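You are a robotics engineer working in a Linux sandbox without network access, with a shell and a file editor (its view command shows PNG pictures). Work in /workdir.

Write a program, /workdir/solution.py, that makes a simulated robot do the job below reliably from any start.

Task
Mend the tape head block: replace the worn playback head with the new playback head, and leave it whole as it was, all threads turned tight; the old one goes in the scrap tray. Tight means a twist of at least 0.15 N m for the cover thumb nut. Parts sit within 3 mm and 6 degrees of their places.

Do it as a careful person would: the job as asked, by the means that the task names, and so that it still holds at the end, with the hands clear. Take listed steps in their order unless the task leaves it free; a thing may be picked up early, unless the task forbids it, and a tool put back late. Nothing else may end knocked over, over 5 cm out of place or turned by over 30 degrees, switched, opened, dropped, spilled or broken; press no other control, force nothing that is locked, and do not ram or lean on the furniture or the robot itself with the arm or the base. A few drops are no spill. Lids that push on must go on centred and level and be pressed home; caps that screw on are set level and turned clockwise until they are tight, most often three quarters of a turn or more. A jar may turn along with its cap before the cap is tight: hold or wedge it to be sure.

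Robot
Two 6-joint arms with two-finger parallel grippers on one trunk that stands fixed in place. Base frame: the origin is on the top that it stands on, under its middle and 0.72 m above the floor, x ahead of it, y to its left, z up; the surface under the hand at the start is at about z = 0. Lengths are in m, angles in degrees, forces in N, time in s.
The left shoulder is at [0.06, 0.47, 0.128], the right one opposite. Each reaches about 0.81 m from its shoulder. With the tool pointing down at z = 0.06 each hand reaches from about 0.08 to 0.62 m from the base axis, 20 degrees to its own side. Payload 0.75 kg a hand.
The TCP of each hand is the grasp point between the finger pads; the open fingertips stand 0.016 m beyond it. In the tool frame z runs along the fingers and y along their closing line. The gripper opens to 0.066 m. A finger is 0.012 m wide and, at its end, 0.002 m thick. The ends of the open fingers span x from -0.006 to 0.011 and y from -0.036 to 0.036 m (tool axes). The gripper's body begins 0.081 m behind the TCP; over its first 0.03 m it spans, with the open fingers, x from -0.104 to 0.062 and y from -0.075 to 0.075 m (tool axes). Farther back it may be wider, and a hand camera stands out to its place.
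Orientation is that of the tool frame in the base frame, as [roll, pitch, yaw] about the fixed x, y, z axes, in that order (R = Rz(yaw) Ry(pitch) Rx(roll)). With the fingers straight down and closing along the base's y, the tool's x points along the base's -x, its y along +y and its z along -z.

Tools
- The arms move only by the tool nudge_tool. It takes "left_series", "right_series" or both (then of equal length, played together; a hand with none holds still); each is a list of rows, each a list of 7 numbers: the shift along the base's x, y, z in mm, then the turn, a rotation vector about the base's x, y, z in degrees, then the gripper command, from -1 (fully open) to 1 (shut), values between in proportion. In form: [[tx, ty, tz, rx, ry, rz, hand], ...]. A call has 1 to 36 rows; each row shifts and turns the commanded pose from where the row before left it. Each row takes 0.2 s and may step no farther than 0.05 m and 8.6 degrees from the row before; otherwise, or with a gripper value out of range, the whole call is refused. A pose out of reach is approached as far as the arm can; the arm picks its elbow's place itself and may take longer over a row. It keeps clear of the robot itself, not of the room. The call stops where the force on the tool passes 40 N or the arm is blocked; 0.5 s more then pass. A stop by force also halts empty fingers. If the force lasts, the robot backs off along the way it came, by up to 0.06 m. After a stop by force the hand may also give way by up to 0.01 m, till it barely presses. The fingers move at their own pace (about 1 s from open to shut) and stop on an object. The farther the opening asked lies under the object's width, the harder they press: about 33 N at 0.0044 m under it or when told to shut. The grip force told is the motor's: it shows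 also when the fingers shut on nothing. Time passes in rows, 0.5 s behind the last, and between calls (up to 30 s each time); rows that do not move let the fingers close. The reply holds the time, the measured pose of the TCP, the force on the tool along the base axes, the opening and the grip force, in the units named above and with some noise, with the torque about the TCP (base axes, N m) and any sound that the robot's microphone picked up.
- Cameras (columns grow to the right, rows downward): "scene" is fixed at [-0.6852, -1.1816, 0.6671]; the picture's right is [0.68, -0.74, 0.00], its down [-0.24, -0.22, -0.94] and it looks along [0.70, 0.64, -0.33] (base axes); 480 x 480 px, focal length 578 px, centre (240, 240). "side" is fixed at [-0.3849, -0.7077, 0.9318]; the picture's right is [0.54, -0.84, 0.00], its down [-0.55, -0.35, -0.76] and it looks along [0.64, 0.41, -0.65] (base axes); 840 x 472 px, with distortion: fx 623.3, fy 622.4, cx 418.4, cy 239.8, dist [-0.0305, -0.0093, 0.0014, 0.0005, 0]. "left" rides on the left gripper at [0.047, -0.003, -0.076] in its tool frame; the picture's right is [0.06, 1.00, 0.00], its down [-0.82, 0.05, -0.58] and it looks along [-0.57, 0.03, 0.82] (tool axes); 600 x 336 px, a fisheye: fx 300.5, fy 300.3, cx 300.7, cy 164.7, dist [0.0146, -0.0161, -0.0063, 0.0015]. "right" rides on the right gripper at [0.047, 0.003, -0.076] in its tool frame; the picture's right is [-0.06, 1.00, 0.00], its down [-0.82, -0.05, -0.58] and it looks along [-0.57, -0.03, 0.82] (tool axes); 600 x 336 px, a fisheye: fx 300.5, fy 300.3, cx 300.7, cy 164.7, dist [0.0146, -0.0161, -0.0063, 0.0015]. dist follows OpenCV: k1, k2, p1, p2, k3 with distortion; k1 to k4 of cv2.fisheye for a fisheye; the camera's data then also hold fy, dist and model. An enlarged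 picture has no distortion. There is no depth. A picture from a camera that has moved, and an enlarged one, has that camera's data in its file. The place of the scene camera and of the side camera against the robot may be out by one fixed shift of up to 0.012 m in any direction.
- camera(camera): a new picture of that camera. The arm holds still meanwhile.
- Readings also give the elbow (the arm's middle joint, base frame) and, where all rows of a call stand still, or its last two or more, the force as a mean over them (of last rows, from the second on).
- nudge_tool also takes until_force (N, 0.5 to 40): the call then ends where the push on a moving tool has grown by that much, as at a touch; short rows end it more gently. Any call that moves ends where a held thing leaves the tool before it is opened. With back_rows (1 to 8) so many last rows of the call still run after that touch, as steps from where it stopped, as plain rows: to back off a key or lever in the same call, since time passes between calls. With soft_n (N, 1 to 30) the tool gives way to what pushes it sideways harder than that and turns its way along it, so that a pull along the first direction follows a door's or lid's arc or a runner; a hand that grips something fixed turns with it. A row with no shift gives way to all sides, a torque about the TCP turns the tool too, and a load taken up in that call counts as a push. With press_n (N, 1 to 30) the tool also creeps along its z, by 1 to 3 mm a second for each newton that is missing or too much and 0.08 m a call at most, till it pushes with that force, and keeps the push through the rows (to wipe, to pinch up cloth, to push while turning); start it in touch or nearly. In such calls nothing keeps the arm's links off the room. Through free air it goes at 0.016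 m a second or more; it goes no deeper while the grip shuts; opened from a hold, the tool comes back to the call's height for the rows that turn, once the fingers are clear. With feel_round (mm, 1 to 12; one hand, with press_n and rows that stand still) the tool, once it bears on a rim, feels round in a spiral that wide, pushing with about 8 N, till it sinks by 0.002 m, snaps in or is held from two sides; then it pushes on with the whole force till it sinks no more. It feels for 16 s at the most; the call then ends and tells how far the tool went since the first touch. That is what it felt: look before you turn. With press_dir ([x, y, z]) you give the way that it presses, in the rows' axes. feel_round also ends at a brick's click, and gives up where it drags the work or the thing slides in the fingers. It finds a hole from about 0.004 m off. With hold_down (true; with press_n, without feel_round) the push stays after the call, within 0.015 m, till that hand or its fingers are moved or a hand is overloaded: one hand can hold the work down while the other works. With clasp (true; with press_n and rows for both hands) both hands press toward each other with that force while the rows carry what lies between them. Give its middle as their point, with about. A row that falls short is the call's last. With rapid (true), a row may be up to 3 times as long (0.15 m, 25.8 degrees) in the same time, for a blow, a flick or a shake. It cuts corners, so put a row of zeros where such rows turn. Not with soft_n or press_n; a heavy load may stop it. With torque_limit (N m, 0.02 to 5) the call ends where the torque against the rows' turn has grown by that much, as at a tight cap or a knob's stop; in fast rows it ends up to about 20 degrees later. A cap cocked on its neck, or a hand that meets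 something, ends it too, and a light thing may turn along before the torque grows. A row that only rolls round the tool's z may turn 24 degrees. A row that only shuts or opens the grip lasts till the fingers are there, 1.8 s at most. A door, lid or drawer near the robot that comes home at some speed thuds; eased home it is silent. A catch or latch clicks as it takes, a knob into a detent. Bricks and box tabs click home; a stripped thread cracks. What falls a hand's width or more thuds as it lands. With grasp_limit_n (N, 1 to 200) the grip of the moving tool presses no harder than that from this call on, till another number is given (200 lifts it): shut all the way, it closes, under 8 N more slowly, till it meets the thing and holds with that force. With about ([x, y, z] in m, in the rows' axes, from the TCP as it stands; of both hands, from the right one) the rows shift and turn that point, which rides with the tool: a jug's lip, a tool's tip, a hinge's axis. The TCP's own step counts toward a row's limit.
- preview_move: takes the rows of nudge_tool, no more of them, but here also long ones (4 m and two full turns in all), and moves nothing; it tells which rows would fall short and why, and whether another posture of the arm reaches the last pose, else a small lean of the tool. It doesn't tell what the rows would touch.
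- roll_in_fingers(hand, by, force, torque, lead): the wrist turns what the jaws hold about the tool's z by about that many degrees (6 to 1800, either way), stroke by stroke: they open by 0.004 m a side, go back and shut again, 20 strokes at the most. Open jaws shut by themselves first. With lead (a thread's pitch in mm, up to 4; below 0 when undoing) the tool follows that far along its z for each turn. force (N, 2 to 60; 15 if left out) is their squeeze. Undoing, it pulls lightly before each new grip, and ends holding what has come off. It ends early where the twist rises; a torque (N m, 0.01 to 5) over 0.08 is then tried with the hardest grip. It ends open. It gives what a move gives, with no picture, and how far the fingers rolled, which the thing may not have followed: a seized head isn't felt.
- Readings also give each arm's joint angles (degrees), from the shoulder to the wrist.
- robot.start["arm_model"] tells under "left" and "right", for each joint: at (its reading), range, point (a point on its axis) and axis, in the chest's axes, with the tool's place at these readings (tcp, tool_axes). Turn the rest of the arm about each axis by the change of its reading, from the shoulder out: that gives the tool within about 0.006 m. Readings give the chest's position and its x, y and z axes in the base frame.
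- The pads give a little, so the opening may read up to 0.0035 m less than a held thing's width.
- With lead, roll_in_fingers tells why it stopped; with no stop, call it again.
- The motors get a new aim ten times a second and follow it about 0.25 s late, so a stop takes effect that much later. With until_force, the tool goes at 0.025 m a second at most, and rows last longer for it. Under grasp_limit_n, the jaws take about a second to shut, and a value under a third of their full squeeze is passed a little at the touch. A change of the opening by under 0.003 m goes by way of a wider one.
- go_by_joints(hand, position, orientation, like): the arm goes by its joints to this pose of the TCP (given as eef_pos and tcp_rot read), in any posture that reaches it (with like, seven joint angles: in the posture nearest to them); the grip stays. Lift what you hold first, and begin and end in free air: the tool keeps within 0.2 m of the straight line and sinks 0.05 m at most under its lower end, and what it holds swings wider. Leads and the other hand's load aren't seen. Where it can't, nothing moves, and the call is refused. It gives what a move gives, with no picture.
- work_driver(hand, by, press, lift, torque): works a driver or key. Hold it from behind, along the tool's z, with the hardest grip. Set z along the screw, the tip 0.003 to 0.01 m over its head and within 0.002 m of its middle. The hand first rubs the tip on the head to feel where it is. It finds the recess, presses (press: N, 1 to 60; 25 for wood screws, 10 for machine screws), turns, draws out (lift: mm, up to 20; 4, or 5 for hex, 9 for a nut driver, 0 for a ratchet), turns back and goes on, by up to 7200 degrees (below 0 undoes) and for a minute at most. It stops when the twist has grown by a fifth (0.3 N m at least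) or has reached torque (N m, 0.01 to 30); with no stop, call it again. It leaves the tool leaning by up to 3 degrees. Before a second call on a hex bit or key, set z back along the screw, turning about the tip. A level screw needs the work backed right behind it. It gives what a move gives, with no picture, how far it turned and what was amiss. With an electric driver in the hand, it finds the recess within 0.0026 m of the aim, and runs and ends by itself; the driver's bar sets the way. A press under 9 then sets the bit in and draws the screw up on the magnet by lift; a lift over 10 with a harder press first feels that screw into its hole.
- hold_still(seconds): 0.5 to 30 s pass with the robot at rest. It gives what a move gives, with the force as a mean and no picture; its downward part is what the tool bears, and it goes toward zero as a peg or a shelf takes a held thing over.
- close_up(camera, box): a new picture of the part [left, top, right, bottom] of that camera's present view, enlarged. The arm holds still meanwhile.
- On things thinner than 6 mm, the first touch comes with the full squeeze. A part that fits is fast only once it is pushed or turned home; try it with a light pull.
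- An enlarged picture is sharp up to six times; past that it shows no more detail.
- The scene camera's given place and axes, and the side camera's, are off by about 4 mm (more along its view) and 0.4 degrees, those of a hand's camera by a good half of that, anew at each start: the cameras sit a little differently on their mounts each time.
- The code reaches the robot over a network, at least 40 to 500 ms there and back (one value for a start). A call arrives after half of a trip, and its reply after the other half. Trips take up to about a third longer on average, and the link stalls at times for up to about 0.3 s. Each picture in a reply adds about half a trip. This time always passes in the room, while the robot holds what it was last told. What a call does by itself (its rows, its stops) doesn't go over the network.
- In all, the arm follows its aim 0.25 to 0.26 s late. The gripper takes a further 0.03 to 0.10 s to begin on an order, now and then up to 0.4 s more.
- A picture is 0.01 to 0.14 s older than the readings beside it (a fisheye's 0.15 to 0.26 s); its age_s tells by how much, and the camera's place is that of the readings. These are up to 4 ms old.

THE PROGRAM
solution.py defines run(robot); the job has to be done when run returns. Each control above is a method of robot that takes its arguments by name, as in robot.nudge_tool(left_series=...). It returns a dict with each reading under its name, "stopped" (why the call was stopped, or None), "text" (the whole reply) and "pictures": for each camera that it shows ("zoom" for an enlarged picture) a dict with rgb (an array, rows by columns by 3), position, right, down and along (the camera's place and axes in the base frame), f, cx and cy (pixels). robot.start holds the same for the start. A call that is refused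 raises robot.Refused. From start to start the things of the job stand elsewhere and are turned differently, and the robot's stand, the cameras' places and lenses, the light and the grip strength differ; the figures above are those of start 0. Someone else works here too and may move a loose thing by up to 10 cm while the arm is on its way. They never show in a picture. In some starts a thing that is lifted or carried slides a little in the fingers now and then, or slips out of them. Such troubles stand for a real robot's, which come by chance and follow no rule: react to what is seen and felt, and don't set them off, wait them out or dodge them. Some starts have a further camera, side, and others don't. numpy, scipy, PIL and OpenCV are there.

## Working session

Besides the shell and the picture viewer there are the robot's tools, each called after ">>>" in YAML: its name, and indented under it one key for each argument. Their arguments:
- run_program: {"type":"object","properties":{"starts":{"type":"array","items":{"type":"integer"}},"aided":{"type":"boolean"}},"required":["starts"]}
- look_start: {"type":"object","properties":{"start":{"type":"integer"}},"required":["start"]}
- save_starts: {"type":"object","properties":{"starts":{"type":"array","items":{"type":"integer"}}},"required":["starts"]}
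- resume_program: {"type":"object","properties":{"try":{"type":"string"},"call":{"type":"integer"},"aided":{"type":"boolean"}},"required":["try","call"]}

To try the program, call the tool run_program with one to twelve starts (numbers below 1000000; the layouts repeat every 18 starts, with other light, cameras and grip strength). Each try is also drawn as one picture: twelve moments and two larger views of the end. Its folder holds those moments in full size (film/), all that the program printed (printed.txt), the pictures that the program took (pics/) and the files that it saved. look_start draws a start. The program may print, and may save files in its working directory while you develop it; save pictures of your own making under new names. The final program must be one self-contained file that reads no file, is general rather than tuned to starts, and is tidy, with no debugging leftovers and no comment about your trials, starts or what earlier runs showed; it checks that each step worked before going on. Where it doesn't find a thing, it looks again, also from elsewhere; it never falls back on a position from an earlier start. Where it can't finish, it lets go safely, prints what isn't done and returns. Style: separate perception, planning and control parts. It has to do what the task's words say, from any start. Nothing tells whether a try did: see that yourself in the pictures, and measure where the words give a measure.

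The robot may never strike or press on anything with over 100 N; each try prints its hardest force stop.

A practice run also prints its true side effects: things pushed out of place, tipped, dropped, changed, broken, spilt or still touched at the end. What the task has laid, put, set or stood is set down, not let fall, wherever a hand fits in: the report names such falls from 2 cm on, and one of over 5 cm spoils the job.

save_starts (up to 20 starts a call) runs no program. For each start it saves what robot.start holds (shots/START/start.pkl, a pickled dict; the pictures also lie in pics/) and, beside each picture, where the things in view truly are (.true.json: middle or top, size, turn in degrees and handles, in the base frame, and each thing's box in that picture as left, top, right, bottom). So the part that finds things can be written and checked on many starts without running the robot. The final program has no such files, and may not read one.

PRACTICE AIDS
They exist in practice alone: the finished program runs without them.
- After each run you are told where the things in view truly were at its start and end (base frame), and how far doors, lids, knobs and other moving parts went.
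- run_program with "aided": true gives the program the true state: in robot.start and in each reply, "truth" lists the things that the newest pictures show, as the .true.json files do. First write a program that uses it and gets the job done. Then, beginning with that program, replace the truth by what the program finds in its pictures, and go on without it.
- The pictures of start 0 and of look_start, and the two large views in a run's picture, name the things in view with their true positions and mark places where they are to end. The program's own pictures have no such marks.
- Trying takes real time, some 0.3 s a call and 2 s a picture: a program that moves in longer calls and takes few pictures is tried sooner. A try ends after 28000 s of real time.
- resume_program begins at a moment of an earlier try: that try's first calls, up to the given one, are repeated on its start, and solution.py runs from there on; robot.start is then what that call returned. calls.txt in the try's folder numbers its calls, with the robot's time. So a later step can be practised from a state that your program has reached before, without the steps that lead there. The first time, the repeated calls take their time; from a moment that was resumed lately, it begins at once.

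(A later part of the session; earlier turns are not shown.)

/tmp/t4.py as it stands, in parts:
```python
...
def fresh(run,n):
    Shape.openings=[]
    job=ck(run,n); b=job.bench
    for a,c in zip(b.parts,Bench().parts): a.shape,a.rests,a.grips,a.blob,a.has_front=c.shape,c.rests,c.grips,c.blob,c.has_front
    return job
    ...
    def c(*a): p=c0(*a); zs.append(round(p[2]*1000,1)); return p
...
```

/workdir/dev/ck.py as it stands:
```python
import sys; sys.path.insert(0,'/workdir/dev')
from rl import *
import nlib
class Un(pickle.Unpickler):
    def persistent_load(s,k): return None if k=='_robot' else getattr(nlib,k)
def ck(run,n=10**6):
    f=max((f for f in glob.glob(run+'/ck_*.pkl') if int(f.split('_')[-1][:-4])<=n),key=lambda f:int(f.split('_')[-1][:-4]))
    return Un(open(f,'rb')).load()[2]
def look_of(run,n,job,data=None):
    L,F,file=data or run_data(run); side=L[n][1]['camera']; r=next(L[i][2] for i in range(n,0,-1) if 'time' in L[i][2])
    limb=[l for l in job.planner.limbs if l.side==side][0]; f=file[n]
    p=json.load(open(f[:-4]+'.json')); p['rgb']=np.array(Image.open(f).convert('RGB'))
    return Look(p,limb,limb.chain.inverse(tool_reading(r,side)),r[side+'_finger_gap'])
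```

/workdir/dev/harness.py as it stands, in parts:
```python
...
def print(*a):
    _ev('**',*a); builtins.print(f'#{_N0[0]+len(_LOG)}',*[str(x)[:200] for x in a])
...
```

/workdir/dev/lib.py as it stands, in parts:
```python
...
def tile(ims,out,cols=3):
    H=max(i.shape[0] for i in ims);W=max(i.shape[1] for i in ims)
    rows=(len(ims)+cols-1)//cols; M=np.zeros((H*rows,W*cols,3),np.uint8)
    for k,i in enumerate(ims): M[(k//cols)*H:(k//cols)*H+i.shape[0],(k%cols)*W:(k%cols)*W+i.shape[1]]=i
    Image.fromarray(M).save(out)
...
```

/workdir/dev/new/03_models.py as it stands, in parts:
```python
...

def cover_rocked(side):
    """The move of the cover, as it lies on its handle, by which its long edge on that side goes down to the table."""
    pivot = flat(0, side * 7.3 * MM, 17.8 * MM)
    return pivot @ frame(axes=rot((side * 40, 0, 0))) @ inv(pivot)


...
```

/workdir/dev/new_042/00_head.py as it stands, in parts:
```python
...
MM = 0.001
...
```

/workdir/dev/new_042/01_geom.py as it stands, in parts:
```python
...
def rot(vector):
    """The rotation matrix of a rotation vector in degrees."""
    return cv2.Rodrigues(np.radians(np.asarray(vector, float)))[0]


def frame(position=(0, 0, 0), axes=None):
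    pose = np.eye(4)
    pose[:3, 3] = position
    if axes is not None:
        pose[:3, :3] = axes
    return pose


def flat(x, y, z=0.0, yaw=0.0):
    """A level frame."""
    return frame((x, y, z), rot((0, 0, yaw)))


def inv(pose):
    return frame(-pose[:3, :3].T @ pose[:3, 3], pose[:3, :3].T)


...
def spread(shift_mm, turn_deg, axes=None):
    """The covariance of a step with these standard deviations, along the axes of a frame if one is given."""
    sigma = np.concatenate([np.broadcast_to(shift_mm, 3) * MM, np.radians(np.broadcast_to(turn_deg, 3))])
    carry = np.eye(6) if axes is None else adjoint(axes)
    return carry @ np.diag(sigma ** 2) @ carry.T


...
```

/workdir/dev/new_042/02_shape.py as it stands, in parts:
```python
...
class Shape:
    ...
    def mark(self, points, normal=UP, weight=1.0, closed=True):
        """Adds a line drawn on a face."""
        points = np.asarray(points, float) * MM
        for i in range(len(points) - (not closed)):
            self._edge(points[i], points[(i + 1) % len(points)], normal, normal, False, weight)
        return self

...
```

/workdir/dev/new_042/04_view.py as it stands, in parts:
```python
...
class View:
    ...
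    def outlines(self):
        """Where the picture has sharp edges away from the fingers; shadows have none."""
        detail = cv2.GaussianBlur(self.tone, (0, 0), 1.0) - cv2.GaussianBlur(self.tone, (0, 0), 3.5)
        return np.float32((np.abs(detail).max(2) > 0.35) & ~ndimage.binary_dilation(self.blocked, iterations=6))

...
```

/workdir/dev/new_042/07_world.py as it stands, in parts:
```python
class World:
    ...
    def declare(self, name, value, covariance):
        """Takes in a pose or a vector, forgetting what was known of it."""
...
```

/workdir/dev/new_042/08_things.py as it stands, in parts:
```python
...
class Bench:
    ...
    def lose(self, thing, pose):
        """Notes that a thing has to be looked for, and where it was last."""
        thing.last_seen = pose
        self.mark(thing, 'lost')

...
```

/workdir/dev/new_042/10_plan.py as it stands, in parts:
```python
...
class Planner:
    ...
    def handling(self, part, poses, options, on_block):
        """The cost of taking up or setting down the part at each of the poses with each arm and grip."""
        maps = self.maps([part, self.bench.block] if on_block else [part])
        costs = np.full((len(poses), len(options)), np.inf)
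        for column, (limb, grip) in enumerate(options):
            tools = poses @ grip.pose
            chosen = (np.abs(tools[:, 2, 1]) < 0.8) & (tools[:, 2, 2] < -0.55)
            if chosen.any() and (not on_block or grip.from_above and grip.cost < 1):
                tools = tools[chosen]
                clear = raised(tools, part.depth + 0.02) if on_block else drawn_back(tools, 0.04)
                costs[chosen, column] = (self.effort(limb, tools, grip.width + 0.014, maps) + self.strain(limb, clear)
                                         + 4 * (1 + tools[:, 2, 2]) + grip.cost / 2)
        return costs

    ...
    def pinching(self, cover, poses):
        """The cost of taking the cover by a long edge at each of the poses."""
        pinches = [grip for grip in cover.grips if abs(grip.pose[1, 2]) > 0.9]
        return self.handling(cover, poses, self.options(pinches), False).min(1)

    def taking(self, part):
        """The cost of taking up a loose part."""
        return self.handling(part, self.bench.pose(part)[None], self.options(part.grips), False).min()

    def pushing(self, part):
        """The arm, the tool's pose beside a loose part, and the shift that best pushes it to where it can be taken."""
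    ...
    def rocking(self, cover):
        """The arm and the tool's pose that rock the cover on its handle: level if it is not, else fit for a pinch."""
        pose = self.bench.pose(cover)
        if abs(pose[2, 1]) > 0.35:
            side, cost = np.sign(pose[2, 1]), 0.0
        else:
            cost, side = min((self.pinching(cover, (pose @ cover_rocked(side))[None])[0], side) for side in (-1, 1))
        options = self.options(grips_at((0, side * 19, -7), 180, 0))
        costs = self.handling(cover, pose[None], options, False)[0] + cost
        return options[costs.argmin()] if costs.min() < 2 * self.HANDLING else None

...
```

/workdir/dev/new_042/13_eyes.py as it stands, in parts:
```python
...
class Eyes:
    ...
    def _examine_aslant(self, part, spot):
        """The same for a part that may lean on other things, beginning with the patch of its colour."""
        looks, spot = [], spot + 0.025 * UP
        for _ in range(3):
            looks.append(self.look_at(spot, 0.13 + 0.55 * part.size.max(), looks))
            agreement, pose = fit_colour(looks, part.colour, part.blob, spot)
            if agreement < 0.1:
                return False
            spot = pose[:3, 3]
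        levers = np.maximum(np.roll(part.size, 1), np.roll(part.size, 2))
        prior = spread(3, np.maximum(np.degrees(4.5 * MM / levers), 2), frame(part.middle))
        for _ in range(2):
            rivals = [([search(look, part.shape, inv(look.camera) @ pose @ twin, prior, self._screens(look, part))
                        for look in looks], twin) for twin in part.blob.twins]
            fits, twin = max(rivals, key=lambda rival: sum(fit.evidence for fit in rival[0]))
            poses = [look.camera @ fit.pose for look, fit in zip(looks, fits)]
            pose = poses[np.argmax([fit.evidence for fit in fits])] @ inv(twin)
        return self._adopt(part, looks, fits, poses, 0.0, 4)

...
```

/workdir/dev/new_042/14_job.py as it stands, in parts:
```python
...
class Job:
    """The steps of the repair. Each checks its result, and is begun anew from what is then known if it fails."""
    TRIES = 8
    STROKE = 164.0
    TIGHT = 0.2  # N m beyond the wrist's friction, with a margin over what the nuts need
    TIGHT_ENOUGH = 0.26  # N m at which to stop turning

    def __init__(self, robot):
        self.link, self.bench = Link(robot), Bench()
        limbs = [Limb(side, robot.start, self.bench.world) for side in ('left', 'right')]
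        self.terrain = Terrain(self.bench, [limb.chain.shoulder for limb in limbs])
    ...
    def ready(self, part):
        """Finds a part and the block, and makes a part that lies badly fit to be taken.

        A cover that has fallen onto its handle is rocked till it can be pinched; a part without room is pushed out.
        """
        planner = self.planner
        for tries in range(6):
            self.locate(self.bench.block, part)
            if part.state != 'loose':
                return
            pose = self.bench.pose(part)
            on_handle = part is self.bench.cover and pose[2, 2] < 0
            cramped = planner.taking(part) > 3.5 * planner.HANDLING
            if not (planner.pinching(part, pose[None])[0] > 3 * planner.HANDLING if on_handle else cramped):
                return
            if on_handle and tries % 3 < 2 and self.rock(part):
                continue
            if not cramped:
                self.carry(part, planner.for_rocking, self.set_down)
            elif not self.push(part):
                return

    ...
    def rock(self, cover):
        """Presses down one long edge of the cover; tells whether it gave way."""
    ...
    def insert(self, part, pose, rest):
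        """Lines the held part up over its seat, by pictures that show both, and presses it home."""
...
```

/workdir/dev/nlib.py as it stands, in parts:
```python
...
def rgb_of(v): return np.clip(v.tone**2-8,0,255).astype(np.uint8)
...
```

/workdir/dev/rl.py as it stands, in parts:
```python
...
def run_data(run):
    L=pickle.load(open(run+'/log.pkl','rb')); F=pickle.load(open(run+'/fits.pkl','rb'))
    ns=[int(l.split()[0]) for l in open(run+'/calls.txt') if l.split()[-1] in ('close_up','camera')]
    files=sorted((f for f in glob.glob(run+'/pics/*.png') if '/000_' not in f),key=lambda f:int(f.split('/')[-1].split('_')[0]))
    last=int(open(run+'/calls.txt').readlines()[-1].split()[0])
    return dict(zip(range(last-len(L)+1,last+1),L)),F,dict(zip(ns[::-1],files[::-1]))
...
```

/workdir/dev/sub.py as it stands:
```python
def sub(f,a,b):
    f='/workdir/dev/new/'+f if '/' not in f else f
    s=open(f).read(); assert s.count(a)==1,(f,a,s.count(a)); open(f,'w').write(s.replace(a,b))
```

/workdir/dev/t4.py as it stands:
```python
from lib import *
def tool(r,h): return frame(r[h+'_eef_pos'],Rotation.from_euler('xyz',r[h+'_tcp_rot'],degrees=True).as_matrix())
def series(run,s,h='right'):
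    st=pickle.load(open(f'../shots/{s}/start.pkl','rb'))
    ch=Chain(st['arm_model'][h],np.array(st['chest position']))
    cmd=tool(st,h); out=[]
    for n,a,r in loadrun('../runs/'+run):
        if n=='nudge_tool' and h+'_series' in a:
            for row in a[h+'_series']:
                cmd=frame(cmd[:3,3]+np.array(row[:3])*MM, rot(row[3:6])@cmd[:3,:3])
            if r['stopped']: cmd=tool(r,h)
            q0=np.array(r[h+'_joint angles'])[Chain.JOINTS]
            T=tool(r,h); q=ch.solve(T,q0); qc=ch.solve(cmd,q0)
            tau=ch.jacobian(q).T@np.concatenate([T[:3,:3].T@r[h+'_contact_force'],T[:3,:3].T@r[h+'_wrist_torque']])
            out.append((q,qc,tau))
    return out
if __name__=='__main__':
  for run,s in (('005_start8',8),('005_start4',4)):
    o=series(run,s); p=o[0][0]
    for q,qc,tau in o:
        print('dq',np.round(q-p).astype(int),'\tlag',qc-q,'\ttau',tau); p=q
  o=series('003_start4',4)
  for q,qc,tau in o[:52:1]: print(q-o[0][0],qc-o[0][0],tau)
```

View /tmp/a.png

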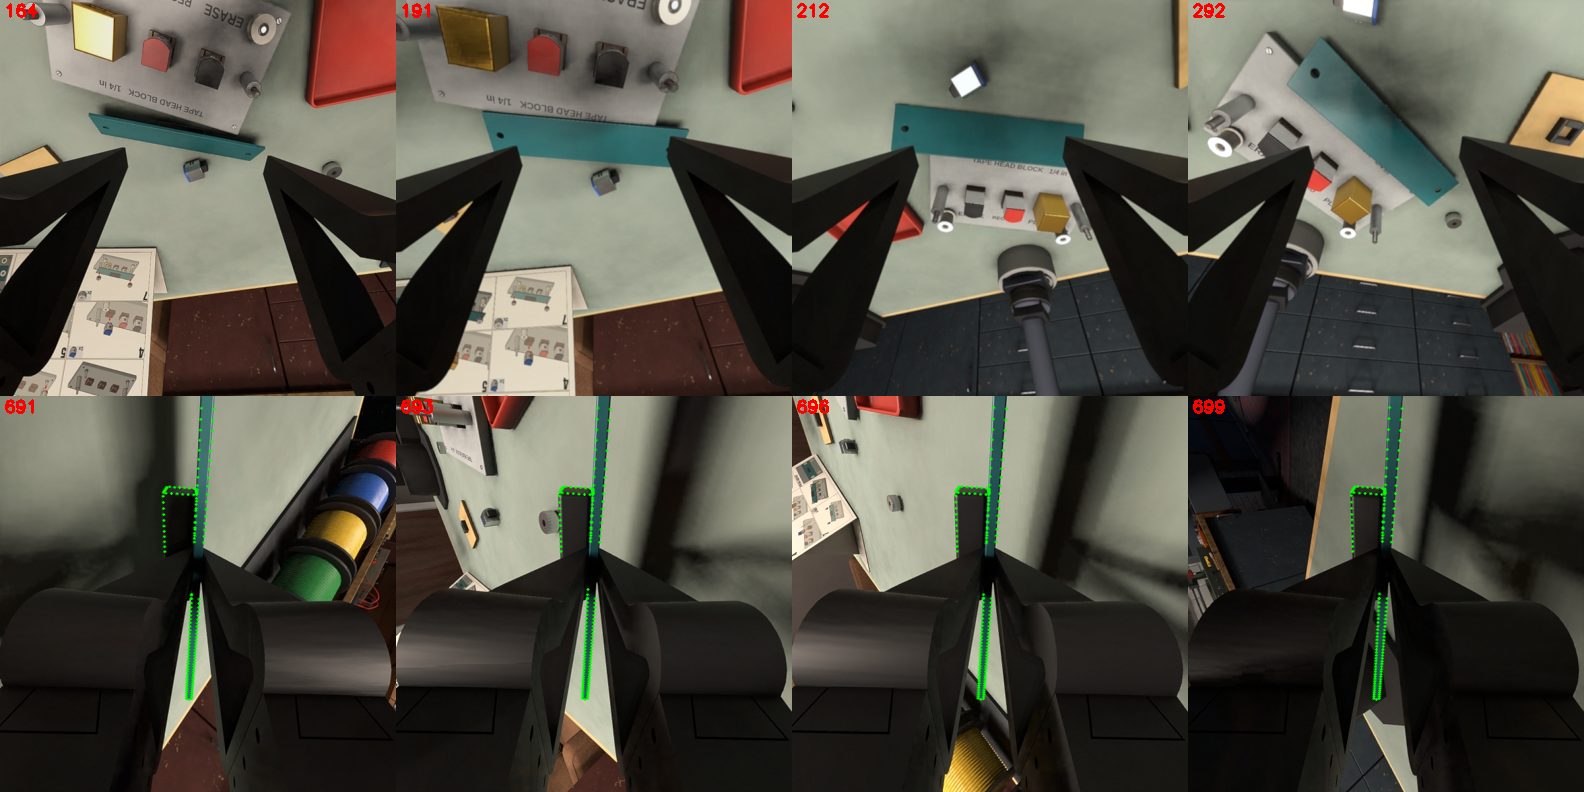

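```bash
cd /workdir; grep -c 'not bare' runs/0{37,39,40,41,42}*/events.txt | grep -v ':0'; cat > /tmp/t18.py <<'E'
import sys,re; sys.path.insert(0,'/tmp')
from t4 import *
def new(v):
    g=[cv2.GaussianBlur(v.tone,(0,0),s) for s in (1,2,4.5)]
    fine,coarse=(np.abs(a-b).max(2) for a,b in zip(g,g[1:]))
    return np.float32((fine>0.12+0.4*ndimage.maximum_filter(coarse,7))&~ndimage.binary_dilation(v.blocked,iterations=6))
ims=[]
cases=[('042_start294',693),('042_start294',696),('042_start294',699)]
for run in sorted(glob.glob('/workdir/runs/0[34][7912]*')):
    if run[-12:-9] in ('031','032'): continue
    for l in open(run+'/events.txt'):
        if 'not bare' in l and '294' not in run: cases.append((run[-12:],int(l.split()[0][1:])))
cases+=[('041_start282',1154),('041_start282',1156),('041_start282',368),('042_start294',171),('042_start294',169),('042_start295',345)]
print(cases)
for run,n in cases[:12]:
    run='/workdir/runs/'+run; D=run_data(run); n=min(D[2],key=lambda k:abs(k-n)); v=look_of(run,n,fresh(run,n),D)
    im=rgb_of(v); a,b=v.outlines()>0,new(v)>0; im[a]=(255,0,0); im[b]=(0,255,0); ims.append(cv2.resize(im,(400,400),interpolation=cv2.INTER_AREA))
tile(ims,'/tmp/a.png',4)
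E
python3 /tmp/t18.py
```

```text
runs/042_start294/events.txt:3
[('042_start294', 693), ('042_start294', 696), ('042_start294', 699), ('041_start282', 1154), ('041_start282', 1156), ('041_start282', 368), ('042_start294', 171), ('042_start294', 169), ('042_start295', 345)]
```

View /tmp/a.png

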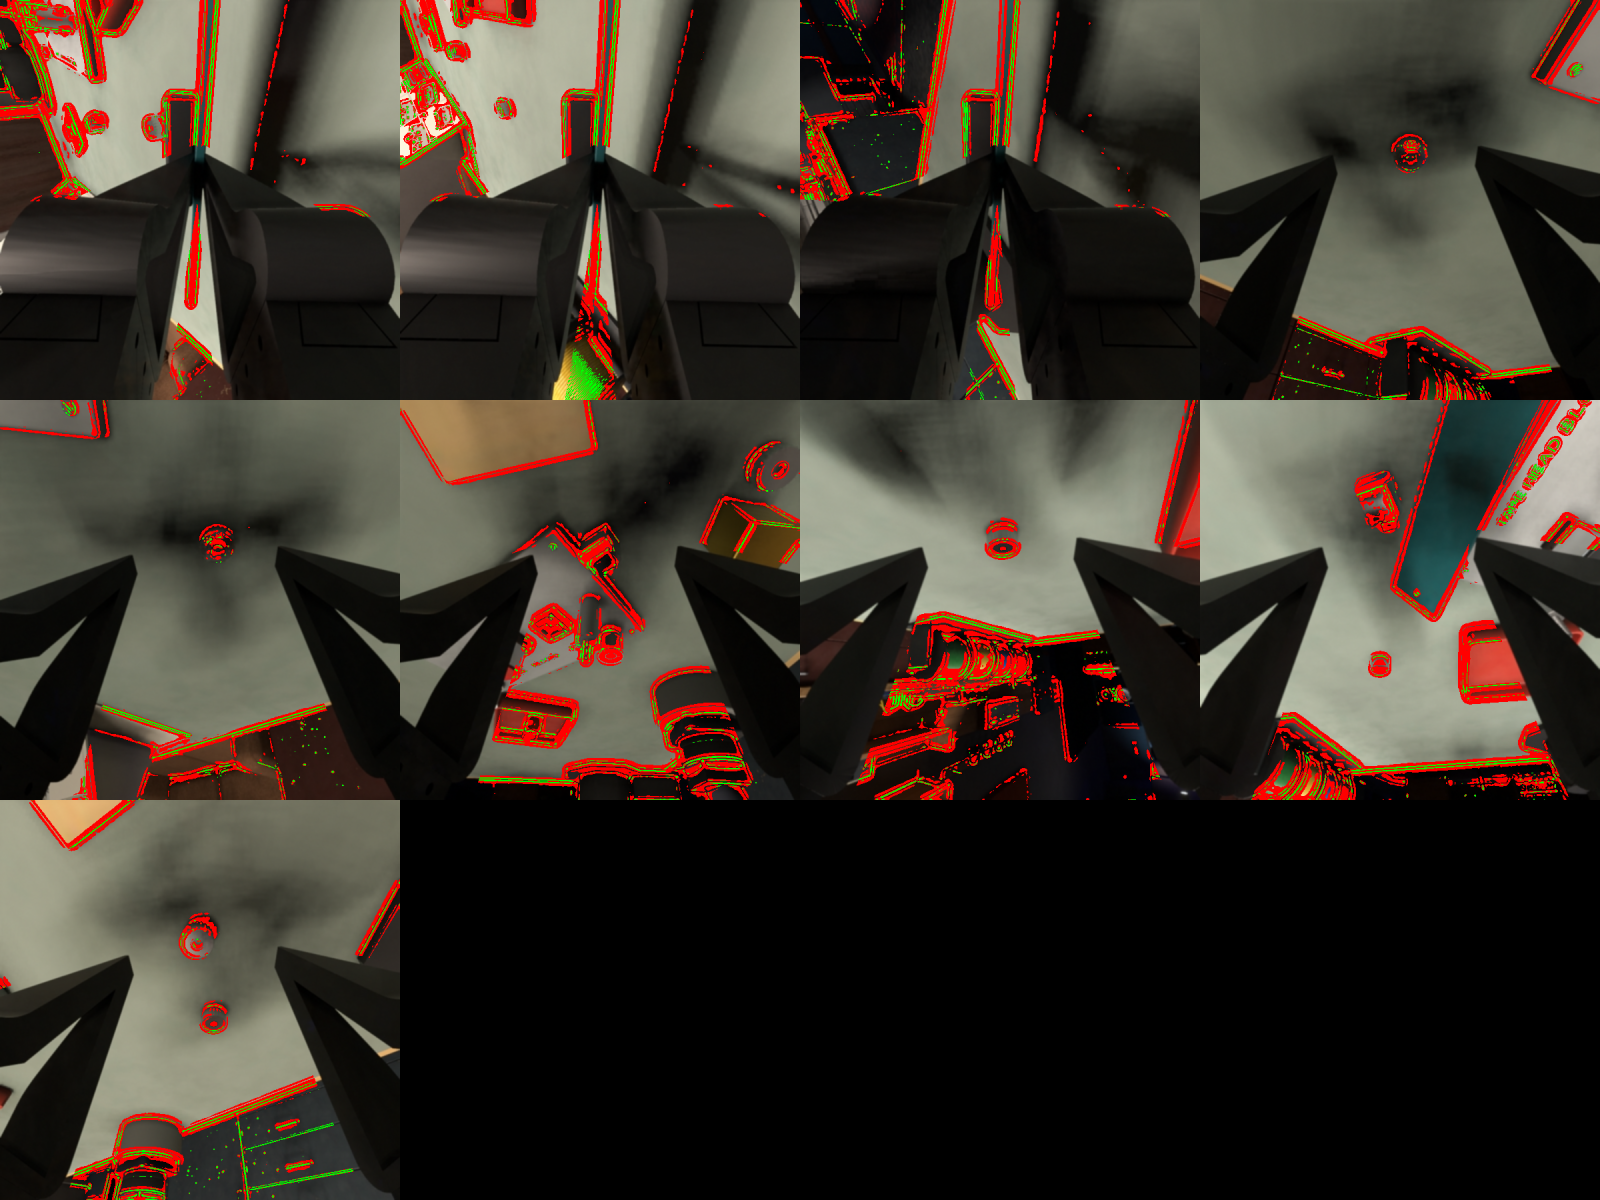

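```bash
cd /workdir; cat > /tmp/e3.py <<'E'
import sys; sys.path.insert(0,'/workdir/dev')
from sub import sub
sub('04_view.py',"max(2) > 0.35)","max(2) > 0.5)")
sub('04_view.py',"shadows have none","those of shadows are softer")
sub('10_plan.py',"chosen = (np.abs(tools[:, 2, 1]) < 0.8) & (tools[:, 2, 2] < -0.55)","chosen = tools[:, 2, 2] < -0.55")
sub('03_models.py','''def cover_rocked(side):
    """The move of the cover, as it lies on its handle, by which its long edge on that side goes down to the table."""
    pivot = flat(0, side * 7.3 * MM, 17.8 * MM)
    return pivot @ frame(axes=rot((side * 40, 0, 0))) @ inv(pivot)
''','''def cover_rocked(side, tilt=0.0):
    """The move of the cover, as it lies on its handle with a tilt, that brings its long edge on that side down."""
    pivot = flat(0, side * 7.3 * MM, 17.8 * MM)
    return pivot @ frame(axes=rot((side * 39 + tilt, 0, 0))) @ inv(pivot)
''')
sub('10_plan.py','''        if abs(pose[2, 1]) > 0.35:
            side, cost = np.sign(pose[2, 1]), 0.0
        else:
            cost, side = min((self.pinching(cover, (pose @ cover_rocked(side))[None])[0], side) for side in (-1, 1))
''','''        tilt = np.degrees(np.arcsin(pose[2, 1]))
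        if abs(tilt) > 20:
            side, cost = np.sign(tilt), 0.0
        else:
            costs = self.pinching(cover, np.array([pose @ cover_rocked(side, tilt) for side in (-1, 1)]))
            side, cost = (-1, 1)[costs.argmin()], costs.min()
''')
sub('14_job.py','''        planner = self.planner
        for tries in range(6):
''','''        planner, rocks = self.planner, 0
        for _ in range(8):
''')
sub('14_job.py','''            if on_handle and tries % 3 < 2 and self.rock(part):
                continue
            if not cramped:
''','''            rocks = rocks + 1 if on_handle and rocks < 2 and self.rock(part) else 0
            if rocks:
                continue
            if not cramped:
''')
sub('14_job.py',"TRIES = 8","TRIES = 10")
sub('13_eyes.py','''            spot = pose[:3, 3]
        levers''','''            spot = pose[:3, 3]
        if part.last_seen is not None and pose[:3, 0] @ part.last_seen[:3, 0] < 0:
            pose = pose @ flat(0, 0, 0, 180)
        levers''')
E
python3 /tmp/e3.py; sed -i 's/a,b=v.outlines()>0,new(v)>0; im\[a\]=(255,0,0); im\[b\]=(0,255,0)/im[v.outlines()>0]=(255,0,0)/; s/(400,400)/(300,300)/; s/a.png.,4/a.png'"'"',5/' /tmp/t18.py; python3 /tmp/t18.py
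cat > /tmp/t19.py <<'E'
import sys; sys.path.insert(0,'/tmp')
from t4 import *
job=fresh('/workdir/runs/042_start294',150); b=job.bench; P=job.planner; c=b.cover
b.lose(b.new,b.world[b.new.name]); 
for xyz,e in [((264.2,-52,18.9),(-139.3,-0.2,62.1)),((254.4,-44.4,19),(172.6,.7,-118.4)),((257.6,-46.2,18.3),(-143.2,0,59.5)),((251.5,-42.6,19.1),(-169.6,0.1,56.2)),((215.9,-98.5,19),(171.6,.5,-120.1)),((214.5,-111.1,18.7),(173.2,-.4,-124.2)),((178.4,-158.1,19.2),(171.2,.6,-118.4))]:
    pose=frame(np.array(xyz)*MM,Rotation.from_euler('xyz',e,degrees=True).as_matrix())
    b.world.declare(c.name,pose,spread(1,1)); b.mark(c,'loose')
    r=P.rocking(c); p=P.pushing(c)
    print(xyz,e,'pinch %.1f take %.1f'%(P.pinching(c,pose[None])[0],P.taking(c)),'rock',r and r[0].side,'push',p and (p[0].side,(p[2]*1000).round()))
E
python3 /tmp/t19.py
```

```text
[('042_start294', 693), ('042_start294', 696), ('042_start294', 699), ('041_start282', 1154), ('041_start282', 1156), ('041_start282', 368), ('042_start294', 171), ('042_start294', 169), ('042_start295', 345)]
(264.2, -52, 18.9) (-139.3, -0.2, 62.1) pinch inf take inf rock right push ('left', array([-35., -61.,   0.]))
(254.4, -44.4, 19) (172.6, 0.7, -118.4) pinch inf take inf rock right push ('right', array([35., 61.,  0.]))
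(257.6, -46.2, 18.3) (-143.2, 0, 59.5) pinch inf take inf rock right push ('left', array([-35., -61.,   0.]))
(251.5, -42.6, 19.1) (-169.6, 0.1, 56.2) pinch inf take inf rock right push ('left', array([-35., -61.,   0.]))
(215.9, -98.5, 19) (171.6, 0.5, -120.1) pinch inf take inf rock right push ('right', array([-49., -49.,   0.]))
(214.5, -111.1, 18.7) (173.2, -0.4, -124.2) pinch inf take inf rock right push ('right', array([-35., -61.,   0.]))
(178.4, -158.1, 19.2) (171.2, 0.6, -118.4) pinch inf take 6.7 rock right push ('right', array([-28., -28.,   0.]))
```

View /tmp/a.png

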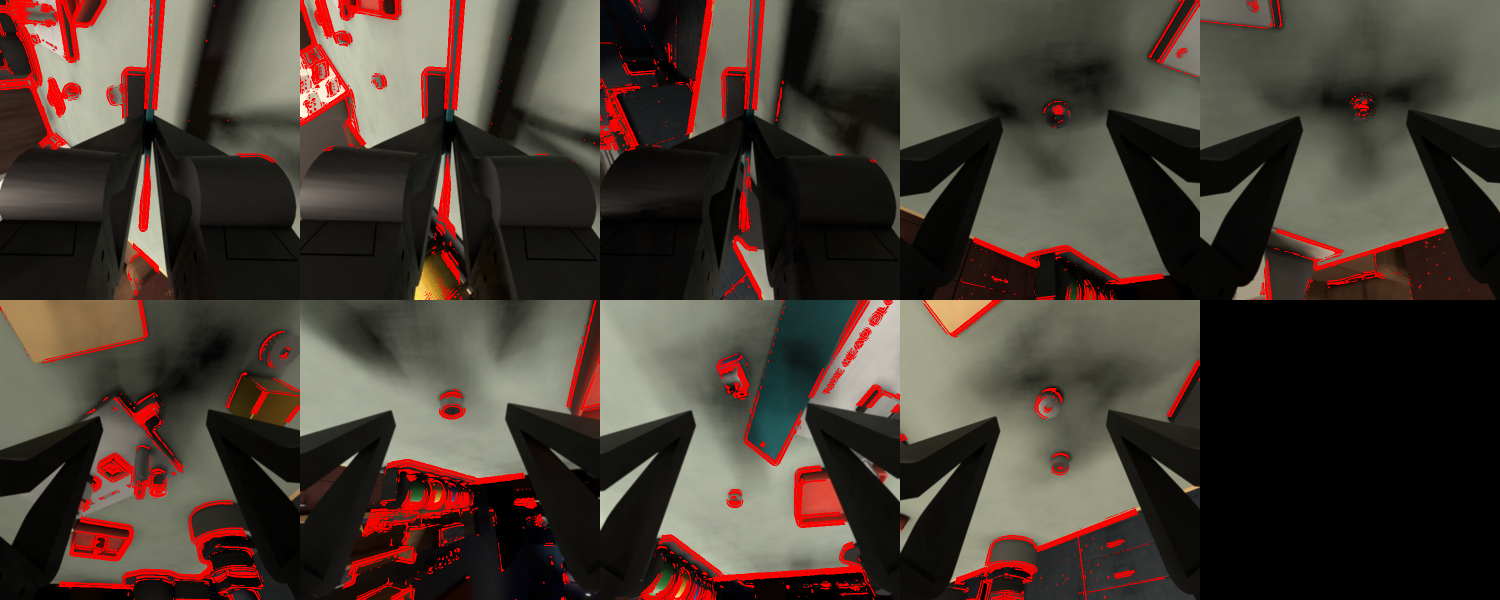

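```bash
cd /workdir; wc -l dev/new/*.py; awk 'length>120 {print FILENAME": "FNR}' dev/new/*.py; cat /tmp/t19.py; diff -r dev/new dev/new_042
```

```text
    23 dev/new/00_head.py
    80 dev/new/01_geom.py
   128 dev/new/02_shape.py
   107 dev/new/03_models.py
    79 dev/new/04_view.py
   202 dev/new/05_fit.py
    72 dev/new/06_kin.py
   166 dev/new/07_world.py
   157 dev/new/08_things.py
   111 dev/new/09_terrain.py
   342 dev/new/10_plan.py
   218 dev/new/11_arm.py
   102 dev/new/12_hands.py
   293 dev/new/13_eyes.py
   362 dev/new/14_job.py
  2442 total
import sys; sys.path.insert(0,'/tmp')
from t4 import *
job=fresh('/workdir/runs/042_start294',150); b=job.bench; P=job.planner; c=b.cover
b.lose(b.new,b.world[b.new.name]); 
for xyz,e in [((264.2,-52,18.9),(-139.3,-0.2,62.1)),((254.4,-44.4,19),(172.6,.7,-118.4)),((257.6,-46.2,18.3),(-143.2,0,59.5)),((251.5,-42.6,19.1),(-169.6,0.1,56.2)),((215.9,-98.5,19),(171.6,.5,-120.1)),((214.5,-111.1,18.7),(173.2,-.4,-124.2)),((178.4,-158.1,19.2),(171.2,.6,-118.4))]:
    pose=frame(np.array(xyz)*MM,Rotation.from_euler('xyz',e,degrees=True).as_matrix())
    b.world.declare(c.name,pose,spread(1,1)); b.mark(c,'loose')
    r=P.rocking(c); p=P.pushing(c)
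    print(xyz,e,'pinch %.1f take %.1f'%(P.pinching(c,pose[None])[0],P.taking(c)),'rock',r and r[0].side,'push',p and (p[0].side,(p[2]*1000).round()))
diff -r dev/new/03_models.py dev/new_042/03_models.py
43,44c43,44
< def cover_rocked(side, tilt=0.0):
<     """The move of the cover, as it lies on its handle with a tilt, that brings its long edge on that side down."""
---
> def cover_rocked(side):
>     """The move of the cover, as it lies on its handle, by which its long edge on that side goes down to the table."""
46c46
<     return pivot @ frame(axes=rot((side * 39 + tilt, 0, 0))) @ inv(pivot)
---
>     return pivot @ frame(axes=rot((side * 40, 0, 0))) @ inv(pivot)
diff -r dev/new/04_view.py dev/new_042/04_view.py
59c59
<         """Where the picture has sharp edges away from the fingers; those of shadows are softer."""
---
>         """Where the picture has sharp edges away from the fingers; shadows have none."""
61c61
<         return np.float32((np.abs(detail).max(2) > 0.5) & ~ndimage.binary_dilation(self.blocked, iterations=6))
---
>         return np.float32((np.abs(detail).max(2) > 0.35) & ~ndimage.binary_dilation(self.blocked, iterations=6))
diff -r dev/new/10_plan.py dev/new_042/10_plan.py
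131c131
<             chosen = tools[:, 2, 2] < -0.55
---
>             chosen = (np.abs(tools[:, 2, 1]) < 0.8) & (tools[:, 2, 2] < -0.55)
223,225c223,224
<         tilt = np.degrees(np.arcsin(pose[2, 1]))
<         if abs(tilt) > 20:
<             side, cost = np.sign(tilt), 0.0
---
>         if abs(pose[2, 1]) > 0.35:
>             side, cost = np.sign(pose[2, 1]), 0.0
227,228c226
<             costs = self.pinching(cover, np.array([pose @ cover_rocked(side, tilt) for side in (-1, 1)]))
<             side, cost = (-1, 1)[costs.argmin()], costs.min()
---
>             cost, side = min((self.pinching(cover, (pose @ cover_rocked(side))[None])[0], side) for side in (-1, 1))
diff -r dev/new/13_eyes.py dev/new_042/13_eyes.py
255,256d254
<         if part.last_seen is not None and pose[:3, 0] @ part.last_seen[:3, 0] < 0:
<             pose = pose @ flat(0, 0, 0, 180)
diff -r dev/new/14_job.py dev/new_042/14_job.py
7c7
<     TRIES = 10
---
>     TRIES = 8
185,186c185,186
<         planner, rocks = self.planner, 0
<         for _ in range(8):
---
>         planner = self.planner
>         for tries in range(6):
195,196c195
<             rocks = rocks + 1 if on_handle and rocks < 2 and self.rock(part) else 0
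<             if rocks:
---
>             if on_handle and tries % 3 < 2 and self.rock(part):
```

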